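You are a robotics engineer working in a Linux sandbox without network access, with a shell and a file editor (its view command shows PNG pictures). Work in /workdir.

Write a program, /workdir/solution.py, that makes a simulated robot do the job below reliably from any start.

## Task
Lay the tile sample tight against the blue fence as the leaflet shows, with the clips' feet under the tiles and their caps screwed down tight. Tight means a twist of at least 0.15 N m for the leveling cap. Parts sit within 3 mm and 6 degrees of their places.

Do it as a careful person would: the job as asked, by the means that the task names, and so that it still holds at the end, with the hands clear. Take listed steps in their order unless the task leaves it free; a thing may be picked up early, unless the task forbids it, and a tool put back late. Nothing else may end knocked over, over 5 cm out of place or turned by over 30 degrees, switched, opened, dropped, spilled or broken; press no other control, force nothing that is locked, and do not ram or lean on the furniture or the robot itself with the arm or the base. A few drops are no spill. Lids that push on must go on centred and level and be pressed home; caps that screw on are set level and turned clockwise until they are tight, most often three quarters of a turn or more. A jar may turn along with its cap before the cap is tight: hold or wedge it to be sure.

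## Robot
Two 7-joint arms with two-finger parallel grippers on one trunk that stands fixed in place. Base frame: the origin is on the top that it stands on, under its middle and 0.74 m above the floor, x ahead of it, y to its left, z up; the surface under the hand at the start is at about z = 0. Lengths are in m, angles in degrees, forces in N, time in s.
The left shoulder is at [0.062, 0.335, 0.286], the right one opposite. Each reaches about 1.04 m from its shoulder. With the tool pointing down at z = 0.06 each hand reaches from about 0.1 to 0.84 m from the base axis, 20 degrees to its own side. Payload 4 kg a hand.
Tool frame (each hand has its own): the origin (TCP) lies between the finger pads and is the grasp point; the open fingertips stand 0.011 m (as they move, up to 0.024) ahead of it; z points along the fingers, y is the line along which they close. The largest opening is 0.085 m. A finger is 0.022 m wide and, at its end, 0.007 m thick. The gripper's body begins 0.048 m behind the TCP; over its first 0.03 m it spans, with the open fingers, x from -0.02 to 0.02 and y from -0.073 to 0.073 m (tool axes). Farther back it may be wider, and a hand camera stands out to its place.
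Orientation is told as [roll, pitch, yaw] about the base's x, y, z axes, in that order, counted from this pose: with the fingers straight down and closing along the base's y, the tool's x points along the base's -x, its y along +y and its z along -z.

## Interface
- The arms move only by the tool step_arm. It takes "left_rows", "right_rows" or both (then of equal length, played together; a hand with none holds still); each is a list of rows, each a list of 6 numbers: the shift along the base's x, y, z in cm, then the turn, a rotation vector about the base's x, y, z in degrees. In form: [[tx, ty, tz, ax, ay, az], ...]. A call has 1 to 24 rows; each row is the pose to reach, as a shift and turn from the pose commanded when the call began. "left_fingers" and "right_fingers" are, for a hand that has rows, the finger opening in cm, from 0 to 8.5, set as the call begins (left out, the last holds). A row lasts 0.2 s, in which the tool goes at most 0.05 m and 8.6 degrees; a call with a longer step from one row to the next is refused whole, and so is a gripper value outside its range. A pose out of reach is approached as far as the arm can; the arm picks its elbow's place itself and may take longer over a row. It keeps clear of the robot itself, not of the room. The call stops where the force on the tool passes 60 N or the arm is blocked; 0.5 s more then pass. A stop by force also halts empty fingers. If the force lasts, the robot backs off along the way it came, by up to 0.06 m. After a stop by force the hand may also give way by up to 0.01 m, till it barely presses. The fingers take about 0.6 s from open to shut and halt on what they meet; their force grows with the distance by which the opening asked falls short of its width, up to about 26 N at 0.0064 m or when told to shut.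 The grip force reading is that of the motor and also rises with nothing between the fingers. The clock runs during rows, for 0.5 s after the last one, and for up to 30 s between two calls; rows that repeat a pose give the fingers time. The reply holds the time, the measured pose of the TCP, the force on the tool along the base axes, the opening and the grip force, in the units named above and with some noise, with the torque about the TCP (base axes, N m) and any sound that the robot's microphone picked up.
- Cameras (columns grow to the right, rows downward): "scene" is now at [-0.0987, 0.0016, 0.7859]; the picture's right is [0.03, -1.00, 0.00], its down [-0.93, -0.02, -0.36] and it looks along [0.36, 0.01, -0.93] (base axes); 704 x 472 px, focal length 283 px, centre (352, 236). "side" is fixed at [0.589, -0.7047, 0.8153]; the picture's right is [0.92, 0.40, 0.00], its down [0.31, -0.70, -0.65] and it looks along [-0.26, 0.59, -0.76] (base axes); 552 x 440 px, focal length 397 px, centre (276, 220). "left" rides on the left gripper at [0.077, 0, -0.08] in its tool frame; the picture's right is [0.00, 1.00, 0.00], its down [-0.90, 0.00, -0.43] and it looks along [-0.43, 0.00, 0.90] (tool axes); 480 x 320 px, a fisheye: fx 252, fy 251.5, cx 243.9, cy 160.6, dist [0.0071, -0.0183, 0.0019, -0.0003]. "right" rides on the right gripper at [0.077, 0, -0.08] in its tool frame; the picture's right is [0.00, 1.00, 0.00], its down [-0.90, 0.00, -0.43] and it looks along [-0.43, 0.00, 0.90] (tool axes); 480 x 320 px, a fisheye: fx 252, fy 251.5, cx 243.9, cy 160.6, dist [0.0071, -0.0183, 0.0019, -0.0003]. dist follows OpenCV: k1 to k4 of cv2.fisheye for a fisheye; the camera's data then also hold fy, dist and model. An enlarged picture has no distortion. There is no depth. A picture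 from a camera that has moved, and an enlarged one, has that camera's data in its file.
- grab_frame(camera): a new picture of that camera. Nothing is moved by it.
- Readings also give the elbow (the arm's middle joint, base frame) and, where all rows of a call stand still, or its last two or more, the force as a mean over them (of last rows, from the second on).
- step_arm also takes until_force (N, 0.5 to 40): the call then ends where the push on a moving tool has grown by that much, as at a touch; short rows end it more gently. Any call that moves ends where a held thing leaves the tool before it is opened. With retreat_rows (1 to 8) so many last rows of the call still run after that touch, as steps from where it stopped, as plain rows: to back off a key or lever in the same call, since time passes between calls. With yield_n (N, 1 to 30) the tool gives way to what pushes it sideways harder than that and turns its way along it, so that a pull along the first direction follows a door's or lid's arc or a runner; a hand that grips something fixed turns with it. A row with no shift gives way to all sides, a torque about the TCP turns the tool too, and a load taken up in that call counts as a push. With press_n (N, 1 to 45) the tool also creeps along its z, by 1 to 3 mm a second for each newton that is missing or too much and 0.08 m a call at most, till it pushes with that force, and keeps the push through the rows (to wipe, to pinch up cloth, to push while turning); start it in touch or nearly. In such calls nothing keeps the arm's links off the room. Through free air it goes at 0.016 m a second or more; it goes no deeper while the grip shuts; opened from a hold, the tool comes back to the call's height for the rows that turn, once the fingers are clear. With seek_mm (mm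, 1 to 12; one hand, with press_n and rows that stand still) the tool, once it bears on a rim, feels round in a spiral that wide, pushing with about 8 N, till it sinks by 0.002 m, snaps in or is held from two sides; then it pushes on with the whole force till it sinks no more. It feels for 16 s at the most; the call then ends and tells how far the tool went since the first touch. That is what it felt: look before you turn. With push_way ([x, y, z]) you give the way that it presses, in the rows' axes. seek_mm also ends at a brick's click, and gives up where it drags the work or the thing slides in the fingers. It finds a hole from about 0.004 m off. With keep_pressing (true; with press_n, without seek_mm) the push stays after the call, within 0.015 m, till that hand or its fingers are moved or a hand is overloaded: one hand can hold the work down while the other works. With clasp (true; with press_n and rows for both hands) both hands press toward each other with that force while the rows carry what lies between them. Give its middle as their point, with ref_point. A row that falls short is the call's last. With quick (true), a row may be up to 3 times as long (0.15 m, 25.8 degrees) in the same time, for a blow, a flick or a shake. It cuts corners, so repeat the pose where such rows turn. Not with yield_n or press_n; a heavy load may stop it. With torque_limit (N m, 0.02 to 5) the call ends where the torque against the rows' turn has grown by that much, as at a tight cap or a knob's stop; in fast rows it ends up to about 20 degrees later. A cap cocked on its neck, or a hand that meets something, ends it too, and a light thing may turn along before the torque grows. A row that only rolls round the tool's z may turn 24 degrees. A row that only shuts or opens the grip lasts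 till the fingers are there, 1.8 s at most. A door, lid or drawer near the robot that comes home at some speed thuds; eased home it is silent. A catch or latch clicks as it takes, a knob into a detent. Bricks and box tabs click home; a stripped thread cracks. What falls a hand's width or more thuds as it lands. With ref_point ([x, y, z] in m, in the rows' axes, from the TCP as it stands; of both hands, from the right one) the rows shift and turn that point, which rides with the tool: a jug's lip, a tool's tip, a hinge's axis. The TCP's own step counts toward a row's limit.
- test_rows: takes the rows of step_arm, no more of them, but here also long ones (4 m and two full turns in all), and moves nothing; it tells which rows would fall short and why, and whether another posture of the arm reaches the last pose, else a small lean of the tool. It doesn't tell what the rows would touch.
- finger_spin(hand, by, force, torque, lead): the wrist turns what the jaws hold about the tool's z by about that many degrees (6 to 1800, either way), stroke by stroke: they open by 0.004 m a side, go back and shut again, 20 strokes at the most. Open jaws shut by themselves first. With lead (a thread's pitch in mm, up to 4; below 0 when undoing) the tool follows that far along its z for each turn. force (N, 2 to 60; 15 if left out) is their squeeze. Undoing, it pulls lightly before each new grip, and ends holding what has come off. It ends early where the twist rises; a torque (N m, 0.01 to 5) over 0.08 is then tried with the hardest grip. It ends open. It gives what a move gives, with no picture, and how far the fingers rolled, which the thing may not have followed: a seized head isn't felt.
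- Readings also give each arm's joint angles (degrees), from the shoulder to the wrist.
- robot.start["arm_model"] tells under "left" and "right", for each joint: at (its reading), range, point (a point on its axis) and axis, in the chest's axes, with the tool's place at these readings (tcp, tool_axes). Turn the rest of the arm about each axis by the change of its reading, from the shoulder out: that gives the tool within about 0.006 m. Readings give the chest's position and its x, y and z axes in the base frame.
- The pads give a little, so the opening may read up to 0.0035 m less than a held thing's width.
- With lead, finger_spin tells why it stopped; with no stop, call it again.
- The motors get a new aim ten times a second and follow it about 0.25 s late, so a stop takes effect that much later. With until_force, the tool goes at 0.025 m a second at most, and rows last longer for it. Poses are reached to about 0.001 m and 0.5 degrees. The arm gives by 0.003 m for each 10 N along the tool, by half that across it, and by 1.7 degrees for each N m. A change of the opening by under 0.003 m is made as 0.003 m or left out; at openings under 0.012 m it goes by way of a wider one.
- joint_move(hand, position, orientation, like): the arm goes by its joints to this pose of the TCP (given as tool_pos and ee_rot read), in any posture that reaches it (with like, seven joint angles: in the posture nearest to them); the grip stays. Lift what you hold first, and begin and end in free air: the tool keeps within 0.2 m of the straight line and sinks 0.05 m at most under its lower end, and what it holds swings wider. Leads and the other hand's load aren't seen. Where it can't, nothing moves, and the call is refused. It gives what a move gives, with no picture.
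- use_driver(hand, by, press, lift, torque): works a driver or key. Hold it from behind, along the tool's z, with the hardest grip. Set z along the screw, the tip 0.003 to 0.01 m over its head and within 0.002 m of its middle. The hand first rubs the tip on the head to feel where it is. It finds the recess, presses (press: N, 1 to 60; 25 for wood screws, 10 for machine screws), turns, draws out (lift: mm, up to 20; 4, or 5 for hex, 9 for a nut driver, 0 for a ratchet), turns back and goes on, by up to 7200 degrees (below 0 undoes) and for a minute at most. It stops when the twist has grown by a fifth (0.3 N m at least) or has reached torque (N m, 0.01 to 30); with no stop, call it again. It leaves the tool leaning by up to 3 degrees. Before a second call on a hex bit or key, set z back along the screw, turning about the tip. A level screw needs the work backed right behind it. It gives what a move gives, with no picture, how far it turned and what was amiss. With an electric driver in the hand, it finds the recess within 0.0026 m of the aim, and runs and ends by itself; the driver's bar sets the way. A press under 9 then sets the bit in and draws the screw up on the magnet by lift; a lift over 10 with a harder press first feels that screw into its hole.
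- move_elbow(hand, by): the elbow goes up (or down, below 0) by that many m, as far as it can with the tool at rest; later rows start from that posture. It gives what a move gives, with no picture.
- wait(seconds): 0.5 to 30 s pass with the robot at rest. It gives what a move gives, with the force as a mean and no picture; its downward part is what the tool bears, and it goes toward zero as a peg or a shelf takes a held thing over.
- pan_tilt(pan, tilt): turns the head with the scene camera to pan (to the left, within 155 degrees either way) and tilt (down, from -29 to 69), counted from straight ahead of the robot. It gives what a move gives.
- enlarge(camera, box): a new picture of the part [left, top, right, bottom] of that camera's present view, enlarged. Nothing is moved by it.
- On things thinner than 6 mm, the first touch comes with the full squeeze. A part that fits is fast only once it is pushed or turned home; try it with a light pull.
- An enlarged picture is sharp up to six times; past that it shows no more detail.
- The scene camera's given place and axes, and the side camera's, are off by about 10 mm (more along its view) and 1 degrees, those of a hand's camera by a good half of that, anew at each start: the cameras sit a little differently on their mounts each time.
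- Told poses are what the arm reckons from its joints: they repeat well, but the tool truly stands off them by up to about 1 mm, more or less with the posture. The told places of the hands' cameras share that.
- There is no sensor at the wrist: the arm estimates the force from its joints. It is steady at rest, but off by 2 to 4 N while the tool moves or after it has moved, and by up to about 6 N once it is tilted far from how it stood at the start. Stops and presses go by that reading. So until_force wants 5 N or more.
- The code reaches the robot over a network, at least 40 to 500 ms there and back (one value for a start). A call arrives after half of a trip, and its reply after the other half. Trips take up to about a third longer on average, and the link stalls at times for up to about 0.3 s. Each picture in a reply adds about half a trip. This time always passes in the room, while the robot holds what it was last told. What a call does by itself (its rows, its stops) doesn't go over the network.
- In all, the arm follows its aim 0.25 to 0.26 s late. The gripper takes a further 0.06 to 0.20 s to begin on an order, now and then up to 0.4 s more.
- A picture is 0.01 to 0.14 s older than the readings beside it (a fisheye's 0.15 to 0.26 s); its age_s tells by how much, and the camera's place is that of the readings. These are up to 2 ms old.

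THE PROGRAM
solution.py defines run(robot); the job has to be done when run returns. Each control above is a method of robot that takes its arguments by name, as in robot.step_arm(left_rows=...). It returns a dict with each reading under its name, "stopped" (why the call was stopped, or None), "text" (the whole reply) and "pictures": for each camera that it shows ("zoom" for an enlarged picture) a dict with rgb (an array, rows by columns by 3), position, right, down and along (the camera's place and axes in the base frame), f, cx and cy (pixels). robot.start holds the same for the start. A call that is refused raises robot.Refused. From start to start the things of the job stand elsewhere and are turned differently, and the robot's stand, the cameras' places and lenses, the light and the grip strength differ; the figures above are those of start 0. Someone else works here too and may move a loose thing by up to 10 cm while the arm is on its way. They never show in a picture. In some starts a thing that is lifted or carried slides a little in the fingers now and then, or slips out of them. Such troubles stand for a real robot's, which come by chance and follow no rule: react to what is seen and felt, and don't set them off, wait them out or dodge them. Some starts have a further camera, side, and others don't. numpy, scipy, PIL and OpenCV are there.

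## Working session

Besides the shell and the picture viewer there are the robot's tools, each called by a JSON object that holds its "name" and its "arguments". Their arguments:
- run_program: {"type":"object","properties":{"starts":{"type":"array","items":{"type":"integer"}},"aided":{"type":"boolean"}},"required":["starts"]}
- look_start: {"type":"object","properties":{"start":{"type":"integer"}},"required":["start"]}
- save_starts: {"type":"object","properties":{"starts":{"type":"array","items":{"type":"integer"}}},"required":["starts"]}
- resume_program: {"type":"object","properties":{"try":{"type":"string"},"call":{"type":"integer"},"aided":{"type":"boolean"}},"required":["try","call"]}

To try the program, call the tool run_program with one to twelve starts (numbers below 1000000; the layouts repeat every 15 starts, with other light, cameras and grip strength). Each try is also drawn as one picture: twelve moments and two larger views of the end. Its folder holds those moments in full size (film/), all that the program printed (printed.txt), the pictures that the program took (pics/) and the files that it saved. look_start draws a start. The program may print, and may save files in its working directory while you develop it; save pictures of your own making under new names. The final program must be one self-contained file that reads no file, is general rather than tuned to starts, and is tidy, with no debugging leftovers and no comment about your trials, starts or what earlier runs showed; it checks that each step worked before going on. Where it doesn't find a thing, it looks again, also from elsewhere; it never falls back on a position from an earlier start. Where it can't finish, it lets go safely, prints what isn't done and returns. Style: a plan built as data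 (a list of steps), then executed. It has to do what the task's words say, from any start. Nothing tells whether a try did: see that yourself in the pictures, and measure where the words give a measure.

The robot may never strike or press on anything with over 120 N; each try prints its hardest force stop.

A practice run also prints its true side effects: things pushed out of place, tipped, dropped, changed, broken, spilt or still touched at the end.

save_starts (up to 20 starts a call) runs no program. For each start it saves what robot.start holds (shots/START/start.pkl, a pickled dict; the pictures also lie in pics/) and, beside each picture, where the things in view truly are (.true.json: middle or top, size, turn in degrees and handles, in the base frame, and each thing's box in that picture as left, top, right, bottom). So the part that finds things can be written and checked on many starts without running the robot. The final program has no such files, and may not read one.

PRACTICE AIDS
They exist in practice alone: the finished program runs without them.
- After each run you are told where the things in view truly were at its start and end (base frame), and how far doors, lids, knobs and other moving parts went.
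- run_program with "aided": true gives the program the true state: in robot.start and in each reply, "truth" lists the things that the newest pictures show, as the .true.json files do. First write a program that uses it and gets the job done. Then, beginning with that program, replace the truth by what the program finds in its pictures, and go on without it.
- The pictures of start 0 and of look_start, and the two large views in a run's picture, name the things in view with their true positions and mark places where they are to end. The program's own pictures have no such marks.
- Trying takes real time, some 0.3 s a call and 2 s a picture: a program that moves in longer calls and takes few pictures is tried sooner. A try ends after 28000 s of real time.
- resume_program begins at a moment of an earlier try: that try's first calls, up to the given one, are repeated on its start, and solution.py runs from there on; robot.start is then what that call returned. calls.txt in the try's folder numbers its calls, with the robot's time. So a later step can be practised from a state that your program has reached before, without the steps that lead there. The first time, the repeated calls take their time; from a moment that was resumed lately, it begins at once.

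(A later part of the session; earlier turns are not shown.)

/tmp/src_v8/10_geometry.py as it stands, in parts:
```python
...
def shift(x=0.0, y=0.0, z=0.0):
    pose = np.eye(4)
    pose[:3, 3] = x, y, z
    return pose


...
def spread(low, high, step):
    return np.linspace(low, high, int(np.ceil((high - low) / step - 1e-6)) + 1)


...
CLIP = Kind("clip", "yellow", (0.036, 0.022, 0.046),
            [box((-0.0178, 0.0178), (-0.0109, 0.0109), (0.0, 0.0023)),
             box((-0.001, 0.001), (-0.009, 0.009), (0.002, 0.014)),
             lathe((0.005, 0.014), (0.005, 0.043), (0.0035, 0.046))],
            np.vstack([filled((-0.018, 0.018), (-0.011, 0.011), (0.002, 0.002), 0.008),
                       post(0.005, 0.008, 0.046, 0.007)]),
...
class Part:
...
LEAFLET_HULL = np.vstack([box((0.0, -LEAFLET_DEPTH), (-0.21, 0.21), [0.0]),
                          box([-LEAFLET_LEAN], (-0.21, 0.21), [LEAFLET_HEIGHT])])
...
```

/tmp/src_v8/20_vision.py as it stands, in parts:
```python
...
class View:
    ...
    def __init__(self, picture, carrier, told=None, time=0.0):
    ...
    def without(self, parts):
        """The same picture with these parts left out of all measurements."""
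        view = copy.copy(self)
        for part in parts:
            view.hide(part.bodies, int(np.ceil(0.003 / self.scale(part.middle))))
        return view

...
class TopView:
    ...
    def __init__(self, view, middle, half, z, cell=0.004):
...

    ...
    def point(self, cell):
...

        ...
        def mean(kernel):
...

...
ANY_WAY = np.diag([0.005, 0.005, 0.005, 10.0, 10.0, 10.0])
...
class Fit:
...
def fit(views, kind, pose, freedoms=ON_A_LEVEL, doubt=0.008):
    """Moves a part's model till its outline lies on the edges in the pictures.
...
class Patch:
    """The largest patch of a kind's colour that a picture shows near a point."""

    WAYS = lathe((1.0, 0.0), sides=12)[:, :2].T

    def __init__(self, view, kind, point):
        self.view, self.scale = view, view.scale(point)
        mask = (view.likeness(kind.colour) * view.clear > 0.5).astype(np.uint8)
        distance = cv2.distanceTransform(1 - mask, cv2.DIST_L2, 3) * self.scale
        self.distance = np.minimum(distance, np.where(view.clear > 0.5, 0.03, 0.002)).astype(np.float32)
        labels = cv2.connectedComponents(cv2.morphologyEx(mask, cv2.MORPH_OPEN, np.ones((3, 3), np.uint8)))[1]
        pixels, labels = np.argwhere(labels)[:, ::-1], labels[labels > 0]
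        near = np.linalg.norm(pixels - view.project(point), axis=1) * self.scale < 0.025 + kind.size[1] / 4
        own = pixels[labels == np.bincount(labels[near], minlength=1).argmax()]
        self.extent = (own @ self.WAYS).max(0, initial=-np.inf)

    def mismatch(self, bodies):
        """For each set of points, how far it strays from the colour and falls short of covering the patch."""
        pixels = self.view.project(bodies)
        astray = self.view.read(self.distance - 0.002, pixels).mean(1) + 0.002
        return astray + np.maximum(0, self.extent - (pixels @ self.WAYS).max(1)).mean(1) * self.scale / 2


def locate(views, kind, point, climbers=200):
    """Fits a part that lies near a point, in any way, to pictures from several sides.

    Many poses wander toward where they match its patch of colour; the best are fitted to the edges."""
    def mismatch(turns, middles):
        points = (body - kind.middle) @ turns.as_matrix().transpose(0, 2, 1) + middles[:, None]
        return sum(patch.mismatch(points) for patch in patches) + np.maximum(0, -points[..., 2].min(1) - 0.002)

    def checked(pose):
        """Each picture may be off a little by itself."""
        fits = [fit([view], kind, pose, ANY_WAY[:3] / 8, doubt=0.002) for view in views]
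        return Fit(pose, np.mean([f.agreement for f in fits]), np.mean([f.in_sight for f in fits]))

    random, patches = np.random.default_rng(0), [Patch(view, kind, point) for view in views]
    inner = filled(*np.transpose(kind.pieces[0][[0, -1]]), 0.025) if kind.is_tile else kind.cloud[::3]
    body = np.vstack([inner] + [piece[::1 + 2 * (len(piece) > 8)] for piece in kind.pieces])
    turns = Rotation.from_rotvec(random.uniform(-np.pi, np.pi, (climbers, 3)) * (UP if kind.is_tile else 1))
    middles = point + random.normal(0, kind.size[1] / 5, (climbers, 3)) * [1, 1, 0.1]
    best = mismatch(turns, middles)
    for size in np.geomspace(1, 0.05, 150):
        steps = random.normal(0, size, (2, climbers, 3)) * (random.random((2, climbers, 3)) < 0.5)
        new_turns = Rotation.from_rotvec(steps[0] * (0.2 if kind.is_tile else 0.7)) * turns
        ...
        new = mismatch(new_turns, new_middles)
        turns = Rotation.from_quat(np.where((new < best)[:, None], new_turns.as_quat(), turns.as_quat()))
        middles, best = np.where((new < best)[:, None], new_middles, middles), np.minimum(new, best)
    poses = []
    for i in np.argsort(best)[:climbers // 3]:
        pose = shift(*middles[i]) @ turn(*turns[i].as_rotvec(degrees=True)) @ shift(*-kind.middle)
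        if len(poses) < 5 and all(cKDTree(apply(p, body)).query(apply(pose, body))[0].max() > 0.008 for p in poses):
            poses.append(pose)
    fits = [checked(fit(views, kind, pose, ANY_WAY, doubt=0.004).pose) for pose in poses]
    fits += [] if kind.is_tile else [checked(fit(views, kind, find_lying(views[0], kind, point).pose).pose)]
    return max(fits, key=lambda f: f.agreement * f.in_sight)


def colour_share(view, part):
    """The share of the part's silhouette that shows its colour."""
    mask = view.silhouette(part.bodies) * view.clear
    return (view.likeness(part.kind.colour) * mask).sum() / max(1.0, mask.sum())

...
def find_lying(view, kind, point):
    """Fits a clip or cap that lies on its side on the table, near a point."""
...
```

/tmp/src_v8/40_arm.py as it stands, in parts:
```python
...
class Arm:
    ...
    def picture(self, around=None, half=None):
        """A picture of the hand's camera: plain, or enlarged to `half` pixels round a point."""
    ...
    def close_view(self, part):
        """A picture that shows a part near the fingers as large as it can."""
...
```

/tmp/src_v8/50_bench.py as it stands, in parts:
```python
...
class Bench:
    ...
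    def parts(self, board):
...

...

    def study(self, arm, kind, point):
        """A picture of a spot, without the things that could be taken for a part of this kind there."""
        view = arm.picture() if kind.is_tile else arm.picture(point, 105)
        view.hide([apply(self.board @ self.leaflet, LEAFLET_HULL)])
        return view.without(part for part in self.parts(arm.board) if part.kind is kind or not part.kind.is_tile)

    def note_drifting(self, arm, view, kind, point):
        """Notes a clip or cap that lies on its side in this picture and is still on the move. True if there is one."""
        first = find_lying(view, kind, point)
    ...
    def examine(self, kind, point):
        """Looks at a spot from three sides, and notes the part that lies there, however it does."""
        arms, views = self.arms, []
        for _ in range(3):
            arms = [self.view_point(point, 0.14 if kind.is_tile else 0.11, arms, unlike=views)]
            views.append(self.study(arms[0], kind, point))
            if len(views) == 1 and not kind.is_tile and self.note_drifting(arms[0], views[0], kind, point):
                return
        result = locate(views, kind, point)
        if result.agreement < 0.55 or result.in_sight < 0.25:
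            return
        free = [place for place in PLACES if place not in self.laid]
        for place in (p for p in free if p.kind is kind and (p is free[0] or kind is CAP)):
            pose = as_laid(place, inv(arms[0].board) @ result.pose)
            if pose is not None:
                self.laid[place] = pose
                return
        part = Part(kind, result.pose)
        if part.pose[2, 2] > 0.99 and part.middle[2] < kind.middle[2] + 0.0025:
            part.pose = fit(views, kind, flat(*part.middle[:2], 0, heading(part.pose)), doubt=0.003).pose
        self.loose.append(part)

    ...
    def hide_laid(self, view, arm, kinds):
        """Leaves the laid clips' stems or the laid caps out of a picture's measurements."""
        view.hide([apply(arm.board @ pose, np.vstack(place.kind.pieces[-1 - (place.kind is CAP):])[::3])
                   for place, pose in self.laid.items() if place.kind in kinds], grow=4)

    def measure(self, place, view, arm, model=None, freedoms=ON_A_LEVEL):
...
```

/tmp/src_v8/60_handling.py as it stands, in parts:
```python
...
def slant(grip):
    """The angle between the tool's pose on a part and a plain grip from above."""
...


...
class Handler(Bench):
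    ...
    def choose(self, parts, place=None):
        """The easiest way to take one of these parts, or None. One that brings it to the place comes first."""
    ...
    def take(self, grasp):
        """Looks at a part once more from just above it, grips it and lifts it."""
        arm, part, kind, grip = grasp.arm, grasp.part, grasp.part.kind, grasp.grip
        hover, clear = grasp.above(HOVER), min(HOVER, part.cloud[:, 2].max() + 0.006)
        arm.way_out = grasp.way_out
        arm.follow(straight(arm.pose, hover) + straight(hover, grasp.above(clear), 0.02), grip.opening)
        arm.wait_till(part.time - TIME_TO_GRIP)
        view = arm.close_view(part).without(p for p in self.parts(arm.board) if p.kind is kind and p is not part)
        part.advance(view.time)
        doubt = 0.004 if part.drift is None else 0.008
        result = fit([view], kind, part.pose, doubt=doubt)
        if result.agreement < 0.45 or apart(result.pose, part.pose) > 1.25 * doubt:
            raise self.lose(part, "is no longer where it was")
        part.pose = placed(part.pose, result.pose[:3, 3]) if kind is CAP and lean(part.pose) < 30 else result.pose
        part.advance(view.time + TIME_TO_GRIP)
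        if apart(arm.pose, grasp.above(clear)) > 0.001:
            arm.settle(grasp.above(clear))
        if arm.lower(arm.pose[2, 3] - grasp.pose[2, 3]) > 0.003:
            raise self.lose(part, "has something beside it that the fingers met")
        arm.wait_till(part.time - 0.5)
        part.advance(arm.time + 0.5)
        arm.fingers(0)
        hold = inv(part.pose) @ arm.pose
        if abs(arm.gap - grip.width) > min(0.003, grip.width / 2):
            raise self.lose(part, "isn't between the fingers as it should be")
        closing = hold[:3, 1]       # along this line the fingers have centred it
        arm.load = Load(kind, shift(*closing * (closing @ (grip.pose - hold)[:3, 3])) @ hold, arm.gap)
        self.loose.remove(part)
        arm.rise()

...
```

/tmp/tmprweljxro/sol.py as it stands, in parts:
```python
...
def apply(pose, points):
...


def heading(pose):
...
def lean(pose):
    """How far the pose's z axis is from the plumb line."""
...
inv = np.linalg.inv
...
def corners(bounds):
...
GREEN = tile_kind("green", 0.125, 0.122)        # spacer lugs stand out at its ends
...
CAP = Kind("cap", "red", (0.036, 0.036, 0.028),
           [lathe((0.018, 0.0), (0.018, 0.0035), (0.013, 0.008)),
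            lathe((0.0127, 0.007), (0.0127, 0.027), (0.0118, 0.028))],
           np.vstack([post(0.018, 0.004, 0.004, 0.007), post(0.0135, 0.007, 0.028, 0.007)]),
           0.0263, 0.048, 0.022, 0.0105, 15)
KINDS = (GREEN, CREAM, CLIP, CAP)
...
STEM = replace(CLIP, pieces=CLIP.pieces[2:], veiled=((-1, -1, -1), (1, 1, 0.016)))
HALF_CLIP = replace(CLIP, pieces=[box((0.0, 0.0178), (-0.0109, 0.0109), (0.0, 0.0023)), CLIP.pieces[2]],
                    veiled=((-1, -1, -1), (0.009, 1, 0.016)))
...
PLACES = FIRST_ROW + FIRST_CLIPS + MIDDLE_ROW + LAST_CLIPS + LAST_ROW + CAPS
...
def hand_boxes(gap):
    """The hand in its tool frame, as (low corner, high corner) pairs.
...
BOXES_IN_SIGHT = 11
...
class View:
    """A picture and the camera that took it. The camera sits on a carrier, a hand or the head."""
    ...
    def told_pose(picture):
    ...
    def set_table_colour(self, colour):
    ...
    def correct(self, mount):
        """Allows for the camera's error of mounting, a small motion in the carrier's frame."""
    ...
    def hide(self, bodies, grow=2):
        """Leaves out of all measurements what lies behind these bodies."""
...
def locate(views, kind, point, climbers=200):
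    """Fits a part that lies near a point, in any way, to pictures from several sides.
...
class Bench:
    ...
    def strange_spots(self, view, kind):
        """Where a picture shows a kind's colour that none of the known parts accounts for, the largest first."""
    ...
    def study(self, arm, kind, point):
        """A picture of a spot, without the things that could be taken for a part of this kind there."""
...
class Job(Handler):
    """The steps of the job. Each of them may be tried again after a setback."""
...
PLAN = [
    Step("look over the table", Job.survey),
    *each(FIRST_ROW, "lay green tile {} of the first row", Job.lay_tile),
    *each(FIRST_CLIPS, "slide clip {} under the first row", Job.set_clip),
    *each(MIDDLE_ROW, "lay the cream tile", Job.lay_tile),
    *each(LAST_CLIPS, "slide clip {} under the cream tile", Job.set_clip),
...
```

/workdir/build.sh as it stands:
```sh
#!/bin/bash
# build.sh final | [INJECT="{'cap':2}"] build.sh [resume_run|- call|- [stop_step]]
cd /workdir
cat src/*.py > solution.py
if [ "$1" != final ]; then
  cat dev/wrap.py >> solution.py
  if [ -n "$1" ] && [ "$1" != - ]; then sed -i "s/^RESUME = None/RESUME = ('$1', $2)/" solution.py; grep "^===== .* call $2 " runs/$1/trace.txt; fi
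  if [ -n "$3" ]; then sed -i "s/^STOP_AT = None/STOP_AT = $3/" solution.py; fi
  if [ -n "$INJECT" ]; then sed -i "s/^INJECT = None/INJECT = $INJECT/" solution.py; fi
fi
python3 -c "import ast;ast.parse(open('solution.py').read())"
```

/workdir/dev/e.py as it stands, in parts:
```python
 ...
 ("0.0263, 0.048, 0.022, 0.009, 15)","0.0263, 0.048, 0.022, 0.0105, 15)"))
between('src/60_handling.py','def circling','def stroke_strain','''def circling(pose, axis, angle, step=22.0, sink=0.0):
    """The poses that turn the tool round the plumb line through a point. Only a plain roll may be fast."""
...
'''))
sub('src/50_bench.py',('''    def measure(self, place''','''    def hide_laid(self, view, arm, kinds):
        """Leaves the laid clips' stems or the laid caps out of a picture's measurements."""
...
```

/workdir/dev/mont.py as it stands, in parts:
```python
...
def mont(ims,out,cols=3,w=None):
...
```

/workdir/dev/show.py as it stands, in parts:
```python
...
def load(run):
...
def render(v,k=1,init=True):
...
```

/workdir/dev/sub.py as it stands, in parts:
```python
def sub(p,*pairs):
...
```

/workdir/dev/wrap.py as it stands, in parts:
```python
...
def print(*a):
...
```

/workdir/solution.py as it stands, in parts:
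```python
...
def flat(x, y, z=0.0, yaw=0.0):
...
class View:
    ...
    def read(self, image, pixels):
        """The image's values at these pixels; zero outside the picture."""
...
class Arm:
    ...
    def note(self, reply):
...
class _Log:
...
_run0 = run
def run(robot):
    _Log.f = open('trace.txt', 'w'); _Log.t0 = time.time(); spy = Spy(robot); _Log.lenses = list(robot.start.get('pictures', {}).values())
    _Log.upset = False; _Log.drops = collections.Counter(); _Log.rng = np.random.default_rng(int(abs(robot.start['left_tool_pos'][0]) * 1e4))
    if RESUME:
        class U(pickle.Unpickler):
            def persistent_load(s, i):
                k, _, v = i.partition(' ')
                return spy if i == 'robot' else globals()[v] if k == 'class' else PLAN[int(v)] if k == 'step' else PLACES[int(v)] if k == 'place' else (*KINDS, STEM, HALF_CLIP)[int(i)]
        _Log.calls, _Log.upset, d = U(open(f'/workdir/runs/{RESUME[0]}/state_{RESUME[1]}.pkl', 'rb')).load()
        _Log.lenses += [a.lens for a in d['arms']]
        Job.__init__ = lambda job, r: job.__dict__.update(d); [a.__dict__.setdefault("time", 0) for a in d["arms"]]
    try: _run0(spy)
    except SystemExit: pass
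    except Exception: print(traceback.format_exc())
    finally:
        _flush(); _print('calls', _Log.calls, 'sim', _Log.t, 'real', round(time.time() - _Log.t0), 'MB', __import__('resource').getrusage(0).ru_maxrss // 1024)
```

```bash
cd /workdir && cat src/10_geometry.py; sed -n 255,262p src/20_vision.py
```

```text
"""Lays the tile sample of the leaflet against the blue fence and screws the leveling caps tight.

Lengths are in metres, angles in degrees, and poses are 4 x 4 matrices in the robot's base frame.
The board's own frame has its origin on the table under the fence's inner corner, x pointing out
from the back fence and y along it. A part's frame has its origin in the middle of its underside.
"""
import collections
import contextlib
import copy
import functools
import itertools
from dataclasses import dataclass, replace

import cv2
import numpy as np
from scipy.optimize import least_squares
from scipy.spatial import cKDTree
from scipy.spatial.transform import Rotation


class Trouble(Exception):
    """A step can't be done."""


# ---------------------------------------------------------------------------------------- poses

def shift(x=0.0, y=0.0, z=0.0):
    pose = np.eye(4)
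    pose[:3, 3] = x, y, z
    return pose


def turn(x=0.0, y=0.0, z=0.0):
    """The turn by a rotation vector."""
    pose = np.eye(4)
    pose[:3, :3] = Rotation.from_rotvec([x, y, z], degrees=True).as_matrix()
    return pose


def turn_vector(pose):
    return Rotation.from_matrix(pose[:3, :3]).as_rotvec(degrees=True)


def flat(x, y, z=0.0, yaw=0.0):
    return shift(x, y, z) @ turn(z=yaw)


def placed(pose, position):
    """The same orientation at another position."""
    pose = pose.copy()
    pose[:3, 3] = position
    return pose


def apply(pose, points):
    return np.asarray(points, float) @ pose[:3, :3].T + pose[:3, 3]


def heading(pose):
    return np.degrees(np.arctan2(pose[1, 0], pose[0, 0]))


def lean(pose):
    """How far the pose's z axis is from the plumb line."""
    return np.degrees(np.arccos(min(1.0, abs(pose[2, 2]))))


def tipping(pose):
    """The level rotation vector that tips the plumb line onto the pose's z axis."""
    axis = np.cross([0, 0, 1], pose[:3, 2])
    return axis / max(np.linalg.norm(axis), 1e-9) * lean(pose)


def wrap(angle, period=360.0):
    return (angle + period / 2) % period - period / 2


def aligned(pose, period, yaw=0.0):
    """The pose turned by whole periods till its heading is nearest to `yaw`."""
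    return pose @ turn(z=yaw - heading(pose) + wrap(heading(pose) - yaw, period))


def apart(a, b):
    """Distance of two poses seen from above."""
    return np.linalg.norm(a[:2, 3] - b[:2, 3])


inv = np.linalg.inv
UP = np.array([0.0, 0.0, 1.0])
DOWN = np.diag([-1.0, 1.0, -1.0, 1.0])      # the tool pointing down, closing along y


# --------------------------------------------------------------------------------------- shapes

def box(xs, ys, zs):
    return np.array(list(itertools.product(xs, ys, zs)), float)


def corners(bounds):
    return box(*np.transpose(bounds))


def lathe(*rings, sides=24):
    """The corners of a round body, from (radius, height) pairs."""
    a = np.arange(sides) * 2 * np.pi / sides
    return np.vstack([np.c_[r * np.cos(a), r * np.sin(a), np.full(sides, z)] for r, z in rings])


def spread(low, high, step):
    return np.linspace(low, high, int(np.ceil((high - low) / step - 1e-6)) + 1)


def filled(xs, ys, zs, step):
    """Points that fill a box."""
    return box(*(spread(low, high, step) for low, high in (xs, ys, zs)))


def post(radius, low, high, step):
    """Points on an upright cylinder."""
    sides = max(8, int(2 * np.pi * radius / step))
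    return lathe(*((radius, z) for z in spread(low, high, step)), sides=sides)


@dataclass(eq=False)
class Kind:
    """What the parts of one kind have in common."""
    name: str
    colour: str
    size: tuple             # extent along its x, y and z
    pieces: list            # convex bodies whose outline shows in its colour
    cloud: np.ndarray       # points on it, to keep the hand clear of it
    width: float            # what the fingers read when they hold it
    opening: float          # how far the fingers open to take it
    grip_height: float      # where the middle of the pads should lie
    collar: float           # the fingertips stay above this height
    period: float           # the turn about z after which it looks the same
    veiled: tuple = ()      # (low corner, high corner) of a region that other things hide

    @property
    def is_tile(self):
        return self.name.endswith("tile")

    @property
    def middle(self):
        return np.array([0.0, 0.0, self.size[2] / 2])

    @property
    def bounds(self):
        x, y, z = self.size
        return np.array([[-x / 2, -y / 2, 0.0], [x / 2, y / 2, z]])

    @property
    def hull(self):
        return corners(self.bounds) if self.is_tile else np.vstack(self.pieces)

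    def grounded(self, pose):
        """The pose at the height where the part just touches the table."""
        return shift(z=-apply(pose, self.hull)[:, 2].min()) @ pose


def tile_kind(colour, length, glazed):
    xs, ys = (-0.025, 0.025), (-length / 2, length / 2)
    glaze = box((-0.0249, 0.0249), (-glazed / 2, glazed / 2), [0.010])
    return Kind(colour + " tile", colour, (0.05, length, 0.010), [glaze],
                filled(xs, ys, (0.002, 0.010), 0.009), 0.0496, 0.068, 0.005, 0.0015, 180)


GREEN = tile_kind("green", 0.125, 0.122)        # spacer lugs stand out at its ends
CREAM = tile_kind("cream", 0.250, 0.2496)
CLIP = Kind("clip", "yellow", (0.036, 0.022, 0.046),
            [box((-0.0178, 0.0178), (-0.0109, 0.0109), (0.0, 0.0023)),
             box((-0.001, 0.001), (-0.009, 0.009), (0.002, 0.014)),
             lathe((0.005, 0.014), (0.005, 0.043), (0.0035, 0.046))],
            np.vstack([filled((-0.018, 0.018), (-0.011, 0.011), (0.002, 0.002), 0.008),
                       post(0.005, 0.008, 0.046, 0.007)]),
            0.0097, 0.034, 0.036, 0.016, 180)
CAP = Kind("cap", "red", (0.036, 0.036, 0.028),
           [lathe((0.018, 0.0), (0.018, 0.0035), (0.013, 0.008)),
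            lathe((0.0127, 0.007), (0.0127, 0.027), (0.0118, 0.028))],
           np.vstack([post(0.018, 0.004, 0.004, 0.007), post(0.0135, 0.007, 0.028, 0.007)]),
           0.0263, 0.048, 0.022, 0.0105, 15)
KINDS = (GREEN, CREAM, CLIP, CAP)

# What shows of a clip between two tiles, and of one with a tile on one side only.
STEM = replace(CLIP, pieces=CLIP.pieces[2:], veiled=((-1, -1, -1), (1, 1, 0.016)))
HALF_CLIP = replace(CLIP, pieces=[box((0.0, 0.0178), (-0.0109, 0.0109), (0.0, 0.0023)), CLIP.pieces[2]],
                    veiled=((-1, -1, -1), (0.009, 1, 0.016)))


@dataclass(eq=False)
class Part:
    kind: Kind
    pose: np.ndarray
    drift: np.ndarray = None        # its velocity, if it is still rolling or creeping on
    time: float = 0.0               # the moment at which it then has this pose

    def advance(self, time):
        """Moves the pose on, or back, to that moment."""
        if self.drift is not None:
            self.pose, self.time = shift(*self.drift * (time - self.time)) @ self.pose, time

    @property
    def middle(self):
        return apply(self.pose, self.kind.middle)

    @property
    def cloud(self):
        return apply(self.pose, self.kind.cloud)

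    @property
    def bodies(self):
        """Convex bodies that cover it."""
        kind = self.kind
        return [apply(self.pose, b[::max(1, len(b) // 24)]) for b in ([kind.hull] if kind.is_tile else kind.pieces)]

    @property
    def stands(self):
        """Whether it stands upright on the table itself."""
        return self.pose[2, 2] > 0.9999 and abs(self.pose[2, 3]) < 0.0001


# The board, in its own frame.
BED_TOP, RIB_TOP, FENCE_TOP, TILE_TOP = 0.012, 0.0155, 0.0223, 0.0255
BED = ((-0.020, 0.200), (-0.020, 0.275))
FENCES = [((-0.020, 0.0), (-0.020, 0.275)), ((0.0, 0.200), (-0.020, 0.0))]
SCREWS = np.array([[-0.010, 0.245, FENCE_TOP], [-0.010, 0.025, FENCE_TOP],
                   [0.0375, -0.010, FENCE_TOP], [0.1775, -0.010, FENCE_TOP]])
BOARD_MIDDLE = np.array([0.090, 0.1275, RIB_TOP])


@dataclass(frozen=True)
class Place:
    """Where a part belongs, in the board's frame."""
    kind: Kind
    x: float
    y: float
    z: float

    @property
    def pose(self):
        return shift(self.x, self.y, self.z)


# The sample as the leaflet shows it, in the order of laying.
ROWS, JOINTS, CHANNELS = (0.025, 0.077, 0.129), (0.051, 0.103), (0.0625, 0.1875)
FIRST_ROW, LAST_ROW = ([Place(GREEN, x, y, RIB_TOP) for y in CHANNELS] for x in ROWS[::2])
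MIDDLE_ROW = [Place(CREAM, ROWS[1], 0.125, RIB_TOP)]
FIRST_CLIPS, LAST_CLIPS = ([Place(CLIP, x, y, BED_TOP) for y in CHANNELS] for x in JOINTS)
CAPS = [Place(CAP, x, y, TILE_TOP) for x in JOINTS for y in CHANNELS]
PLACES = FIRST_ROW + FIRST_CLIPS + MIDDLE_ROW + LAST_CLIPS + LAST_ROW + CAPS
NEEDED = collections.Counter(place.kind for place in PLACES)
THREAD_START = 0.035        # the height of a cap's underside where its thread takes
PITCH = 0.0025

# The leaflet, in a frame under the middle of its lower edge, with x pointing out from its face.
LEAFLET_WIDTH, LEAFLET_HEIGHT, LEAFLET_LEAN, LEAFLET_DEPTH = 0.42, 0.265, 0.137, 0.193
LEAFLET_HULL = np.vstack([box((0.0, -LEAFLET_DEPTH), (-0.21, 0.21), [0.0]),
                          box([-LEAFLET_LEAN], (-0.21, 0.21), [LEAFLET_HEIGHT])])


def fingertip(gap):
    """How far the fingertips stand ahead of the tool's origin at this opening."""
    return np.interp(gap, [0.0, 0.012, 0.030, 0.050, 0.070, 0.085],
                     [0.0240, 0.0242, 0.0236, 0.0208, 0.0162, 0.0110])


def hand_boxes(gap):
    """The hand in its tool frame, as (low corner, high corner) pairs.

    The fingers and the palm, which the hand's camera sees, come first."""
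    h, t = gap / 2, fingertip(gap)
    finger = [((-0.011, h, t - 0.038), (0.011, h + 0.007, t)),
              ((-0.008, h, t - 0.033), (0.008, h + 0.014, t - 0.007)),
              ((-0.014, h, t - 0.045), (0.014, h + 0.024, t - 0.032)),
              ((-0.019, h, t - 0.058), (0.019, h + 0.032, t - 0.044)),
              ((-0.019, min(h, 0.02), -0.100), (0.019, 0.066 + 0.2 * h, t - 0.060))]
    mirrored = [((low[0], -high[1], low[2]), (high[0], -low[1], high[2])) for low, high in finger]
    body = [((-0.020, -0.040, -0.080), (0.020, 0.040, -0.049)),
            ((-0.038, -0.040, -0.130), (0.038, 0.040, -0.070)),
            ((-0.055, -0.020, -0.122), (0.097, 0.020, -0.080)),
            ((-0.045, -0.047, -0.172), (0.080, 0.047, -0.128))]
    return np.array(finger + mirrored + body)


BOXES_IN_SIGHT = 11
    seen = clear[:, len(steps) // 2 - 3:len(steps) // 2 + 4].all(1)
    return offsets, peak.any(1) & clear[row, at] & clear[row, np.minimum(at + 6, len(steps) - 1)], seen


ON_A_LEVEL = np.diag([0.01, 0.01, 0.0, 0.0, 0.0, 15.0])[[0, 1, 5]]
ANY_WAY = np.diag([0.005, 0.005, 0.005, 10.0, 10.0, 10.0])
```

```bash
cd /workdir && cat > dev/state.py <<'E'
from lib import *
import sol
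def load_state(path,robot=None):
    class U(pickle.Unpickler):
        def persistent_load(s,i):
            k,_,v=i.partition(' ')
            return robot if i=='robot' else getattr(sol,v) if k=='class' else PLAN[int(v)] if k=='step' else PLACES[int(v)] if k=='place' else (*KINDS,STEM,HALF_CLIP)[int(i)]
    _,upset,d=U(open(path,'rb')).load(); j=Job.__new__(Job); j.__dict__.update(d); return j
def view_from(job,path,gap=.085):
    pic=json.load(open(path+'.json')); pic['rgb']=cv2.imread(path+'.png')[:,:,::-1].copy()
    arm=job.arms[0] if 'left' in path else job.arms[1]
    T=View.told_pose(pic)@inv(arm.camera)
    v=View(pic,T,T@arm.camera).correct(arm.mount); v.set_table_colour(arm.table_colour)
    return arm,v.hide([apply(T,corners(b)) for b in hand_boxes(gap)[:BOXES_IN_SIGHT]])
E
cat > dev/t307.py <<'E'
from state import *
from show import render
import time
j=load_state('runs/049_start307/state_287.pkl'); j.loose=[p for p in j.loose if p.kind is CAP]
D='runs/048_start307/pics/'; ims=[]
for first,names in (('353',['356','360','364']),('373',['376','379','382']),('385',['389','393','396'])):
    arm,v=view_from(j,D+first+'_left'); spots=j.strange_spots(v,GREEN); print(spots); point=spots[0]
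    views=[]
    for n in names:
        arm,v=view_from(j,D+n+'_left'); arm.picture=lambda *a:v; views.append(j.study(arm,GREEN,point))
    t=time.time(); r=locate(views,GREEN,point); print(apply(r.pose,GREEN.middle).round(4),heading(r.pose),lean(r.pose),r.agreement,r.in_sight,time.time()-t)
    for v in views: v.fits=[(0,0,r.pose,r.pose)]; ims.append(render(v,init=False))
mont(ims,'v/a.png',3)
E
python3 dev/t307.py
```

```text
[array([0.30524276, 0.13124775, 0.02      ])]
[0.299  0.1365 0.0245] -139.38507130329194 11.10675497782472 0.0 0.2995169082125604 1.0379981994628906
[array([0.30287841, 0.12815766, 0.02      ])]
[0.2999 0.1362 0.0265] -139.17269206706615 2.3593746966393905 0.0 0.2946859903381642 0.936460018157959
[array([0.30387783, 0.13023698, 0.02      ]), array([ 0.59441126, -0.03852644,  0.02      ]), array([ 0.71711648, -0.05572771,  0.02      ]), array([ 0.53567075, -0.02310993,  0.02      ])]
[0.292  0.1453 0.027 ] 40.57455848519398 1.188768481382351 0.0 0.2995169082125604 0.9270148277282715
```

View /workdir/v/a.png

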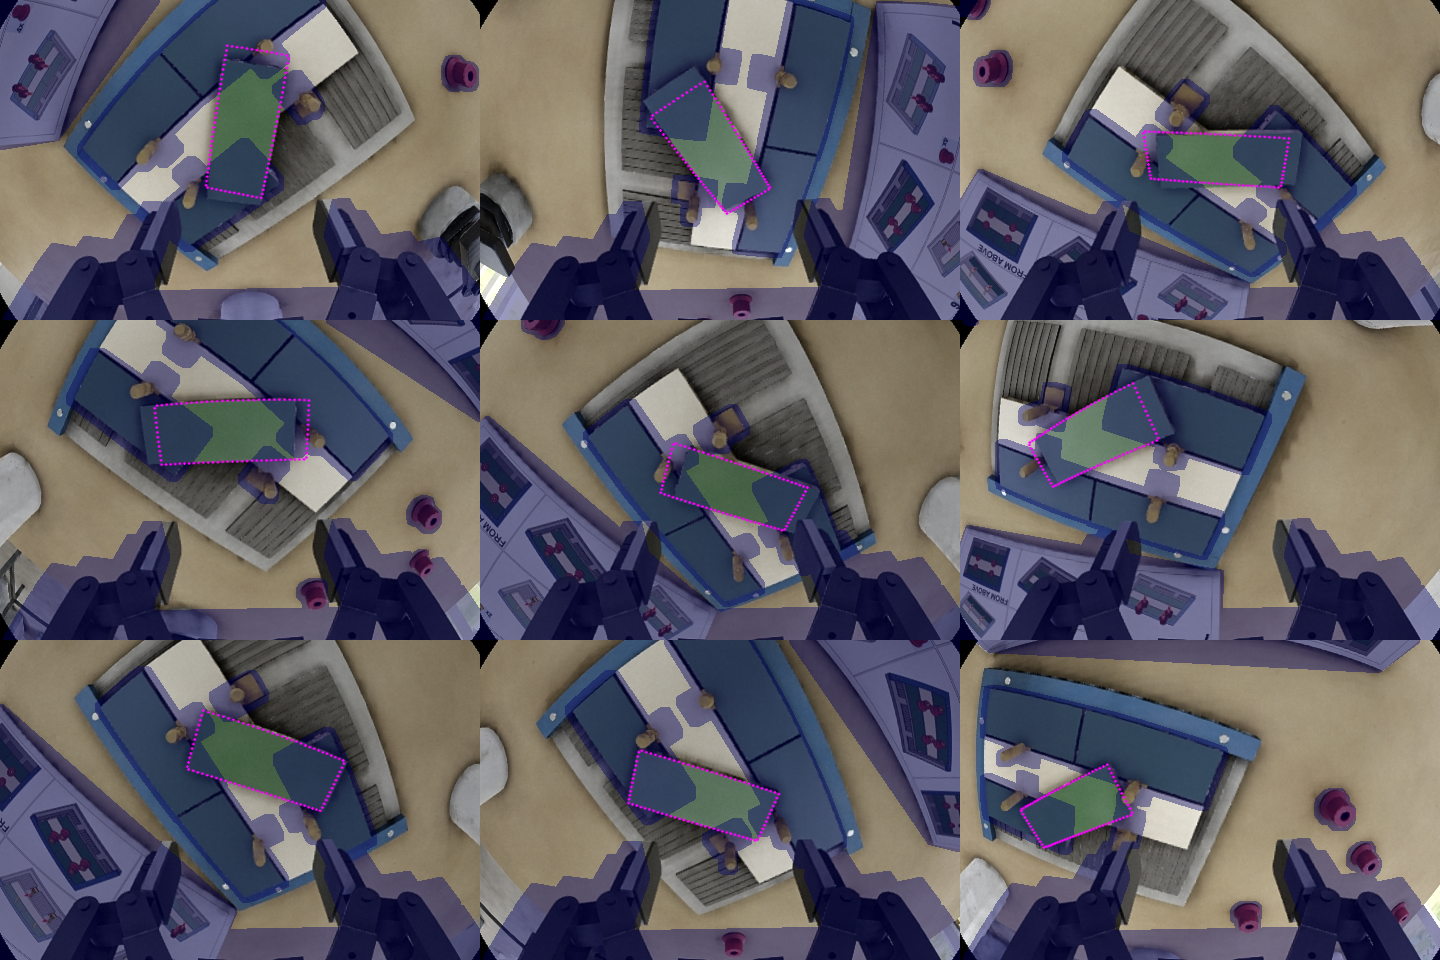

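```bash
cd /workdir && python3 - <<'E'
import sys; sys.path.insert(0,'dev')
from sub import sub
sub('src/20_vision.py',
('''    """The largest patch of a kind's colour that a picture shows near a point."""
''','''    """The largest patch of a kind's colour that a picture shows near a point, beside the known parts."""
'''),
('''    def __init__(self, view, kind, point):
        self.view, self.scale''','''    def __init__(self, view, kind, point, known):
        self.view, self.scale'''),
('''        labels = cv2.connectedComponents(cv2.morphologyEx(mask, cv2.MORPH_OPEN, np.ones((3, 3), np.uint8)))[1]
''','''        mask *= view.without(known).clear > 0.5
        labels = cv2.connectedComponents(cv2.morphologyEx(mask, cv2.MORPH_OPEN, np.ones((3, 3), np.uint8)))[1]
'''),
('''def locate(views, kind, point, climbers=200):
    """Fits a part that lies near a point, in any way, to pictures from several sides.
''','''def locate(views, kind, point, known, climbers=200):
    """Fits a part that lies near a point, in any way, to pictures from several sides. It is none of the known ones.
'''),
('''[Patch(view, kind, point) for view in views]''','''[Patch(view, kind, point, known) for view in views]'''),
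('''    fits = [checked(fit(views, kind, pose, ANY_WAY, doubt=0.004).pose) for pose in poses]
    fits += [] if kind.is_tile else [checked(fit(views, kind, find_lying(views[0], kind, point).pose).pose)]
    return max(fits, key=lambda f: f.agreement * f.in_sight)
''','''    fits = [checked(fit(views, kind, pose, ANY_WAY, doubt=0.004).pose) for pose in poses]
    if kind.is_tile:        # over others of its colour, only its edges tell where it ends
        fits += [checked(fit(views, kind, f.pose @ shift(y=along), ANY_WAY, doubt=0.004).pose)
                 for f in fits[:2] for along in spread(-0.035, 0.035, 0.007)]
    else:
        fits.append(checked(fit(views, kind, find_lying(views[0], kind, point).pose).pose))
    fits = [f for f in fits if not any(Part(kind, f.pose).coincides(part) for part in known)]
    return max(fits, key=lambda f: f.agreement * f.in_sight, default=Fit(poses[0]))
'''))
sub('src/10_geometry.py',
('''    @property
    def stands(self):
''','''    def coincides(self, other):
        """Whether the two would fill much the same space."""
        return (cKDTree(other.cloud).query(self.cloud)[0] < 0.0066).mean() > 0.75

    @property
    def stands(self):
'''))
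sub('src/50_bench.py',
('''    def study(self, arm, kind, point):
        """A picture of a spot, without the things that could be taken for a part of this kind there."""
        view = arm.picture() if kind.is_tile else arm.picture(point, 105)
        view.hide([apply(self.board @ self.leaflet, LEAFLET_HULL)])
        return view.without(part for part in self.parts(arm.board) if part.kind is kind or not part.kind.is_tile)
''','''    def study(self, arm, kind, point):
        """A picture of a spot, without the things that could hide a part of this kind there, or be taken for it."""
        view = arm.picture() if kind.is_tile else arm.picture(point, 105)
        view.hide([apply(self.board @ self.leaflet, LEAFLET_HULL)])
        if kind.is_tile:
            return self.hide_laid(view, arm, [CLIP, CAP])
        return view.without(part for part in self.parts(arm.board) if not part.kind.is_tile)
'''),
('''        result = locate(views, kind, point)
''','''        result = locate(views, kind, point, [part for part in self.parts(arms[0].board) if part.kind is kind])
'''),
('''        view.hide([apply(arm.board @ pose, np.vstack(place.kind.pieces[-1 - (place.kind is CAP):])[::3])
                   for place, pose in self.laid.items() if place.kind in kinds], grow=4)
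''','''        return view.hide([apply(arm.board @ pose, np.vstack(place.kind.pieces[-1 - (place.kind is CAP):])[::3])
                          for place, pose in self.laid.items() if place.kind in kinds], grow=4)
'''))
sub('src/60_handling.py',
('''        view = arm.close_view(part).without(p for p in self.parts(arm.board) if p.kind is kind and p is not part)
''','''        alike = [p for p in self.parts(arm.board) if p.kind is kind and p is not part and not kind.is_tile]
        view = arm.close_view(part).without(alike)
'''))
sub('dev/t307.py',("r=locate(views,GREEN,point)","r=locate(views,GREEN,point,[p for p in j.parts(arm.board) if p.kind is GREEN])"))
E
cat >> dev/t307.py <<'E'
p=Part(GREEN,r.pose); j.loose.append(p)
g=j.choose([p]); print(g and (g.arm.side,slant(g.grip.pose),g.grip.opening,g.grip.drawback,g.pose[:3,3]))
E
python3 dev/t307.py
```

```text
[array([0.30524276, 0.13124775, 0.02      ])]
[0.2913 0.1462 0.028 ] 40.50184793130215 1.0801555224343864 0.9352540876997398 0.9565217391304349 3.01267147064209
[array([0.30287841, 0.12815766, 0.02      ])]
[0.2915 0.1461 0.0272] 40.75690024145992 0.43339137683060075 0.9097285067873303 0.9565217391304349 3.0209670066833496
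[array([0.30387783, 0.13023698, 0.02      ]), array([ 0.59441126, -0.03852644,  0.02      ]), array([ 0.71711648, -0.05572771,  0.02      ]), array([ 0.53567075, -0.02310993,  0.02      ])]
[0.2913 0.1462 0.0272] 40.83618738664798 1.181063907637097 0.9018694528433967 0.9130434782608695 2.9924304485321045
('right', np.float64(0.0), 0.068, np.float64(0.75), array([0.29165308, 0.14635772, 0.04702638]))
```

View /workdir/v/a.png

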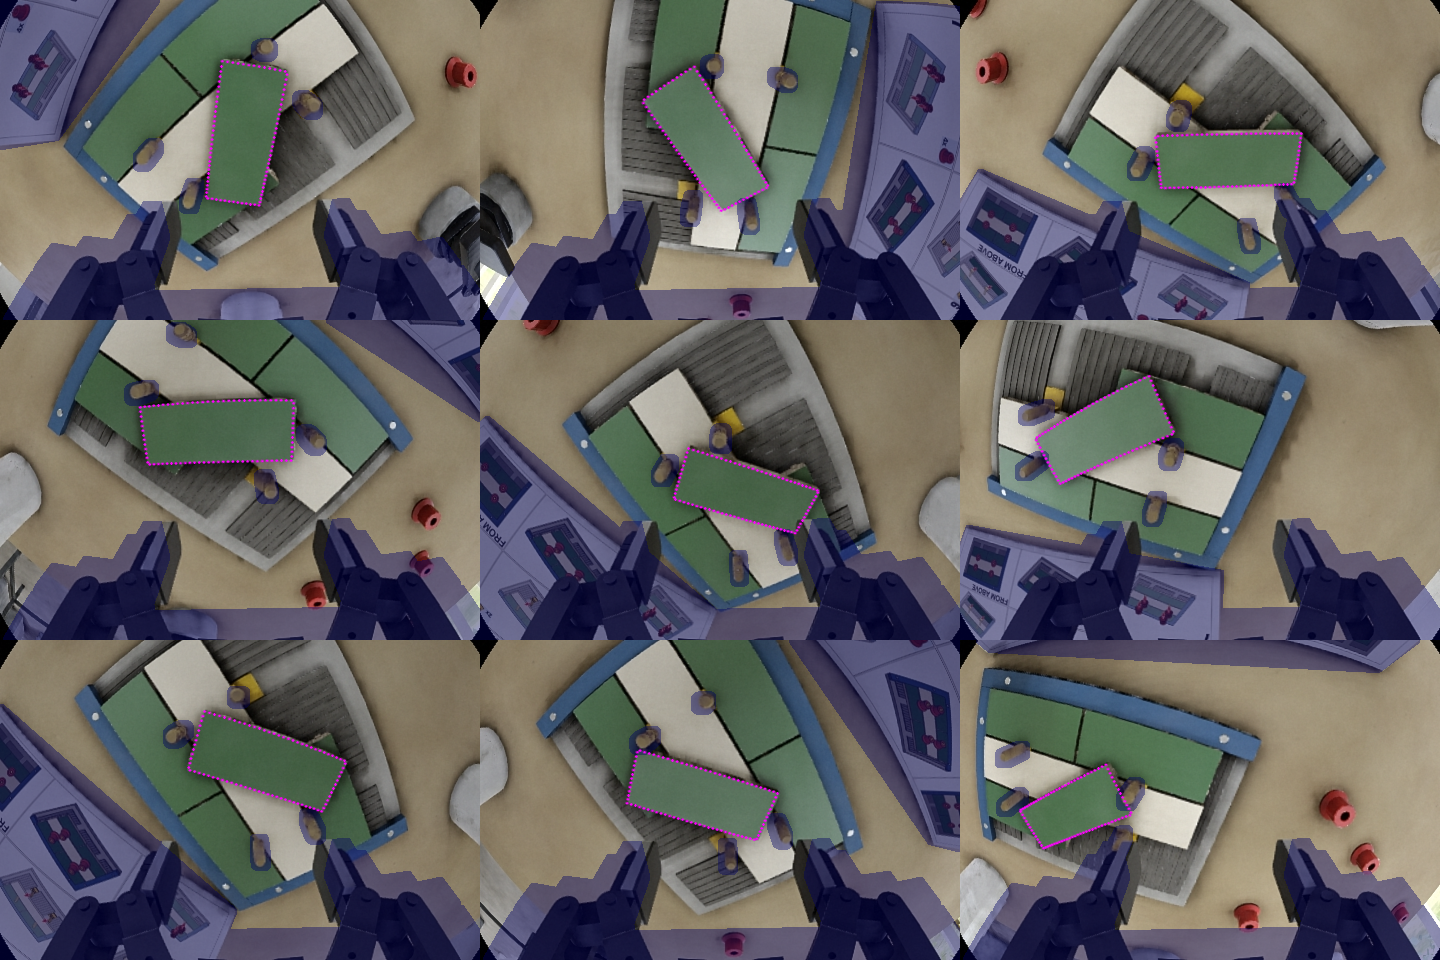

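```bash
cd /workdir && ./build.sh 049_start307 287 10 && python3 - <<'E'
s=open('solution.py').read()
s=s.replace("""    try: _run0(spy)""","""    _Log.upset = True; d['loose'] = [p for p in d['loose'] if p.kind is CAP]
    for a in d['arms']: a.note(robot.start); a.aim = a.pose; a.parked = a.side == 'right'
    d['arms'][0].dropped = Part(GREEN, flat(*d['arms'][0].pose[:2, 3], .06, 40)); print([a.pose[:3, 3] for a in d['arms']])
    try: _run0(spy)""").replace("STOP_AT = 10","STOP_AT = 10")
open('solution.py','w').write(s)
E
```

```text
===== step 9 lay green tile 2 of the last row call 287 t 545 real 423
```

{"name": "resume_program", "arguments": {"try": "048_start307", "call": 307, "aided": true}}

```text
start 307: the program ran to its end; ended at 719 s after 87 calls; force stops 0; side effects: none; picture: runs/050_start307/film.png
truly, at the start (base frame, m): short green floor tile middle [0.191, 0.423, 0.005], turned -151.0 degrees; short green floor tile middle [0.174, 0.581, 0.005], turned -151.0 degrees; short green floor tile middle [0.343, 0.401, 0.005], turned -89.0 degrees; short green floor tile middle [0.295, 0.572, 0.005], turned -101.0 degrees; long cream floor tile middle [0.501, 0.53, 0.005], turned 109.0 degrees; leveling clip middle [0.141, -0.085, 0.023], turned 15.0 degrees; leveling clip middle [0.13, -0.187, 0.023], turned 95.0 degrees; leveling clip middle [0.31, -0.273, 0.023], turned 146.0 degrees; leveling clip middle [0.246, -0.156, 0.023], turned 94.0 degrees; leveling cap middle [0.192, -0.088, 0.014], turned -90.0 degrees; leveling cap middle [0.373, -0.112, 0.014], turned -2.0 degrees; leveling cap middle [0.326, -0.198, 0.014], turned -54.0 degrees; leveling cap middle [0.239, -0.397, 0.014], turned -96.0 degrees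; tile leaflet middle [0.569, 0.131, 0.133], turned -75.0 degrees
truly, at the end (base frame, m): short green floor tile middle [0.258, 0.088, 0.02], turned 90.0 degrees; short green floor tile middle [0.257, 0.213, 0.02], turned 90.0 degrees; short green floor tile middle [0.363, 0.088, 0.02], turned 90.0 degrees; short green floor tile middle [0.363, 0.213, 0.02], turned -90.0 degrees; long cream floor tile middle [0.31, 0.15, 0.02], turned 90.0 degrees; leveling clip middle [0.337, 0.212, 0.035], turned 90.0 degrees; leveling clip middle [0.284, 0.213, 0.035], turned 90.0 degrees; leveling clip middle [0.284, 0.088, 0.035], turned -90.0 degrees; leveling clip middle [0.337, 0.088, 0.035], turned 90.0 degrees; leveling cap middle [0.192, -0.088, 0.014], turned -90.0 degrees; leveling cap middle [0.373, -0.112, 0.014], turned -2.0 degrees; leveling cap middle [0.326, -0.198, 0.014], turned -54.0 degrees; leveling cap middle [0.239, -0.397, 0.014], turned -96.0 degrees; tile leaflet middle [0.569, 0.131, 0.133], turned -75.0 degrees
[287] [array([0.2461, 0.1069, 0.0965]), array([ 0.3973, -0.6129,  0.3401])]
[287] Setback in "lay green tile 2 of the last row": resumed.
calls 374 sim 718.4 real 126 MB 177
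```

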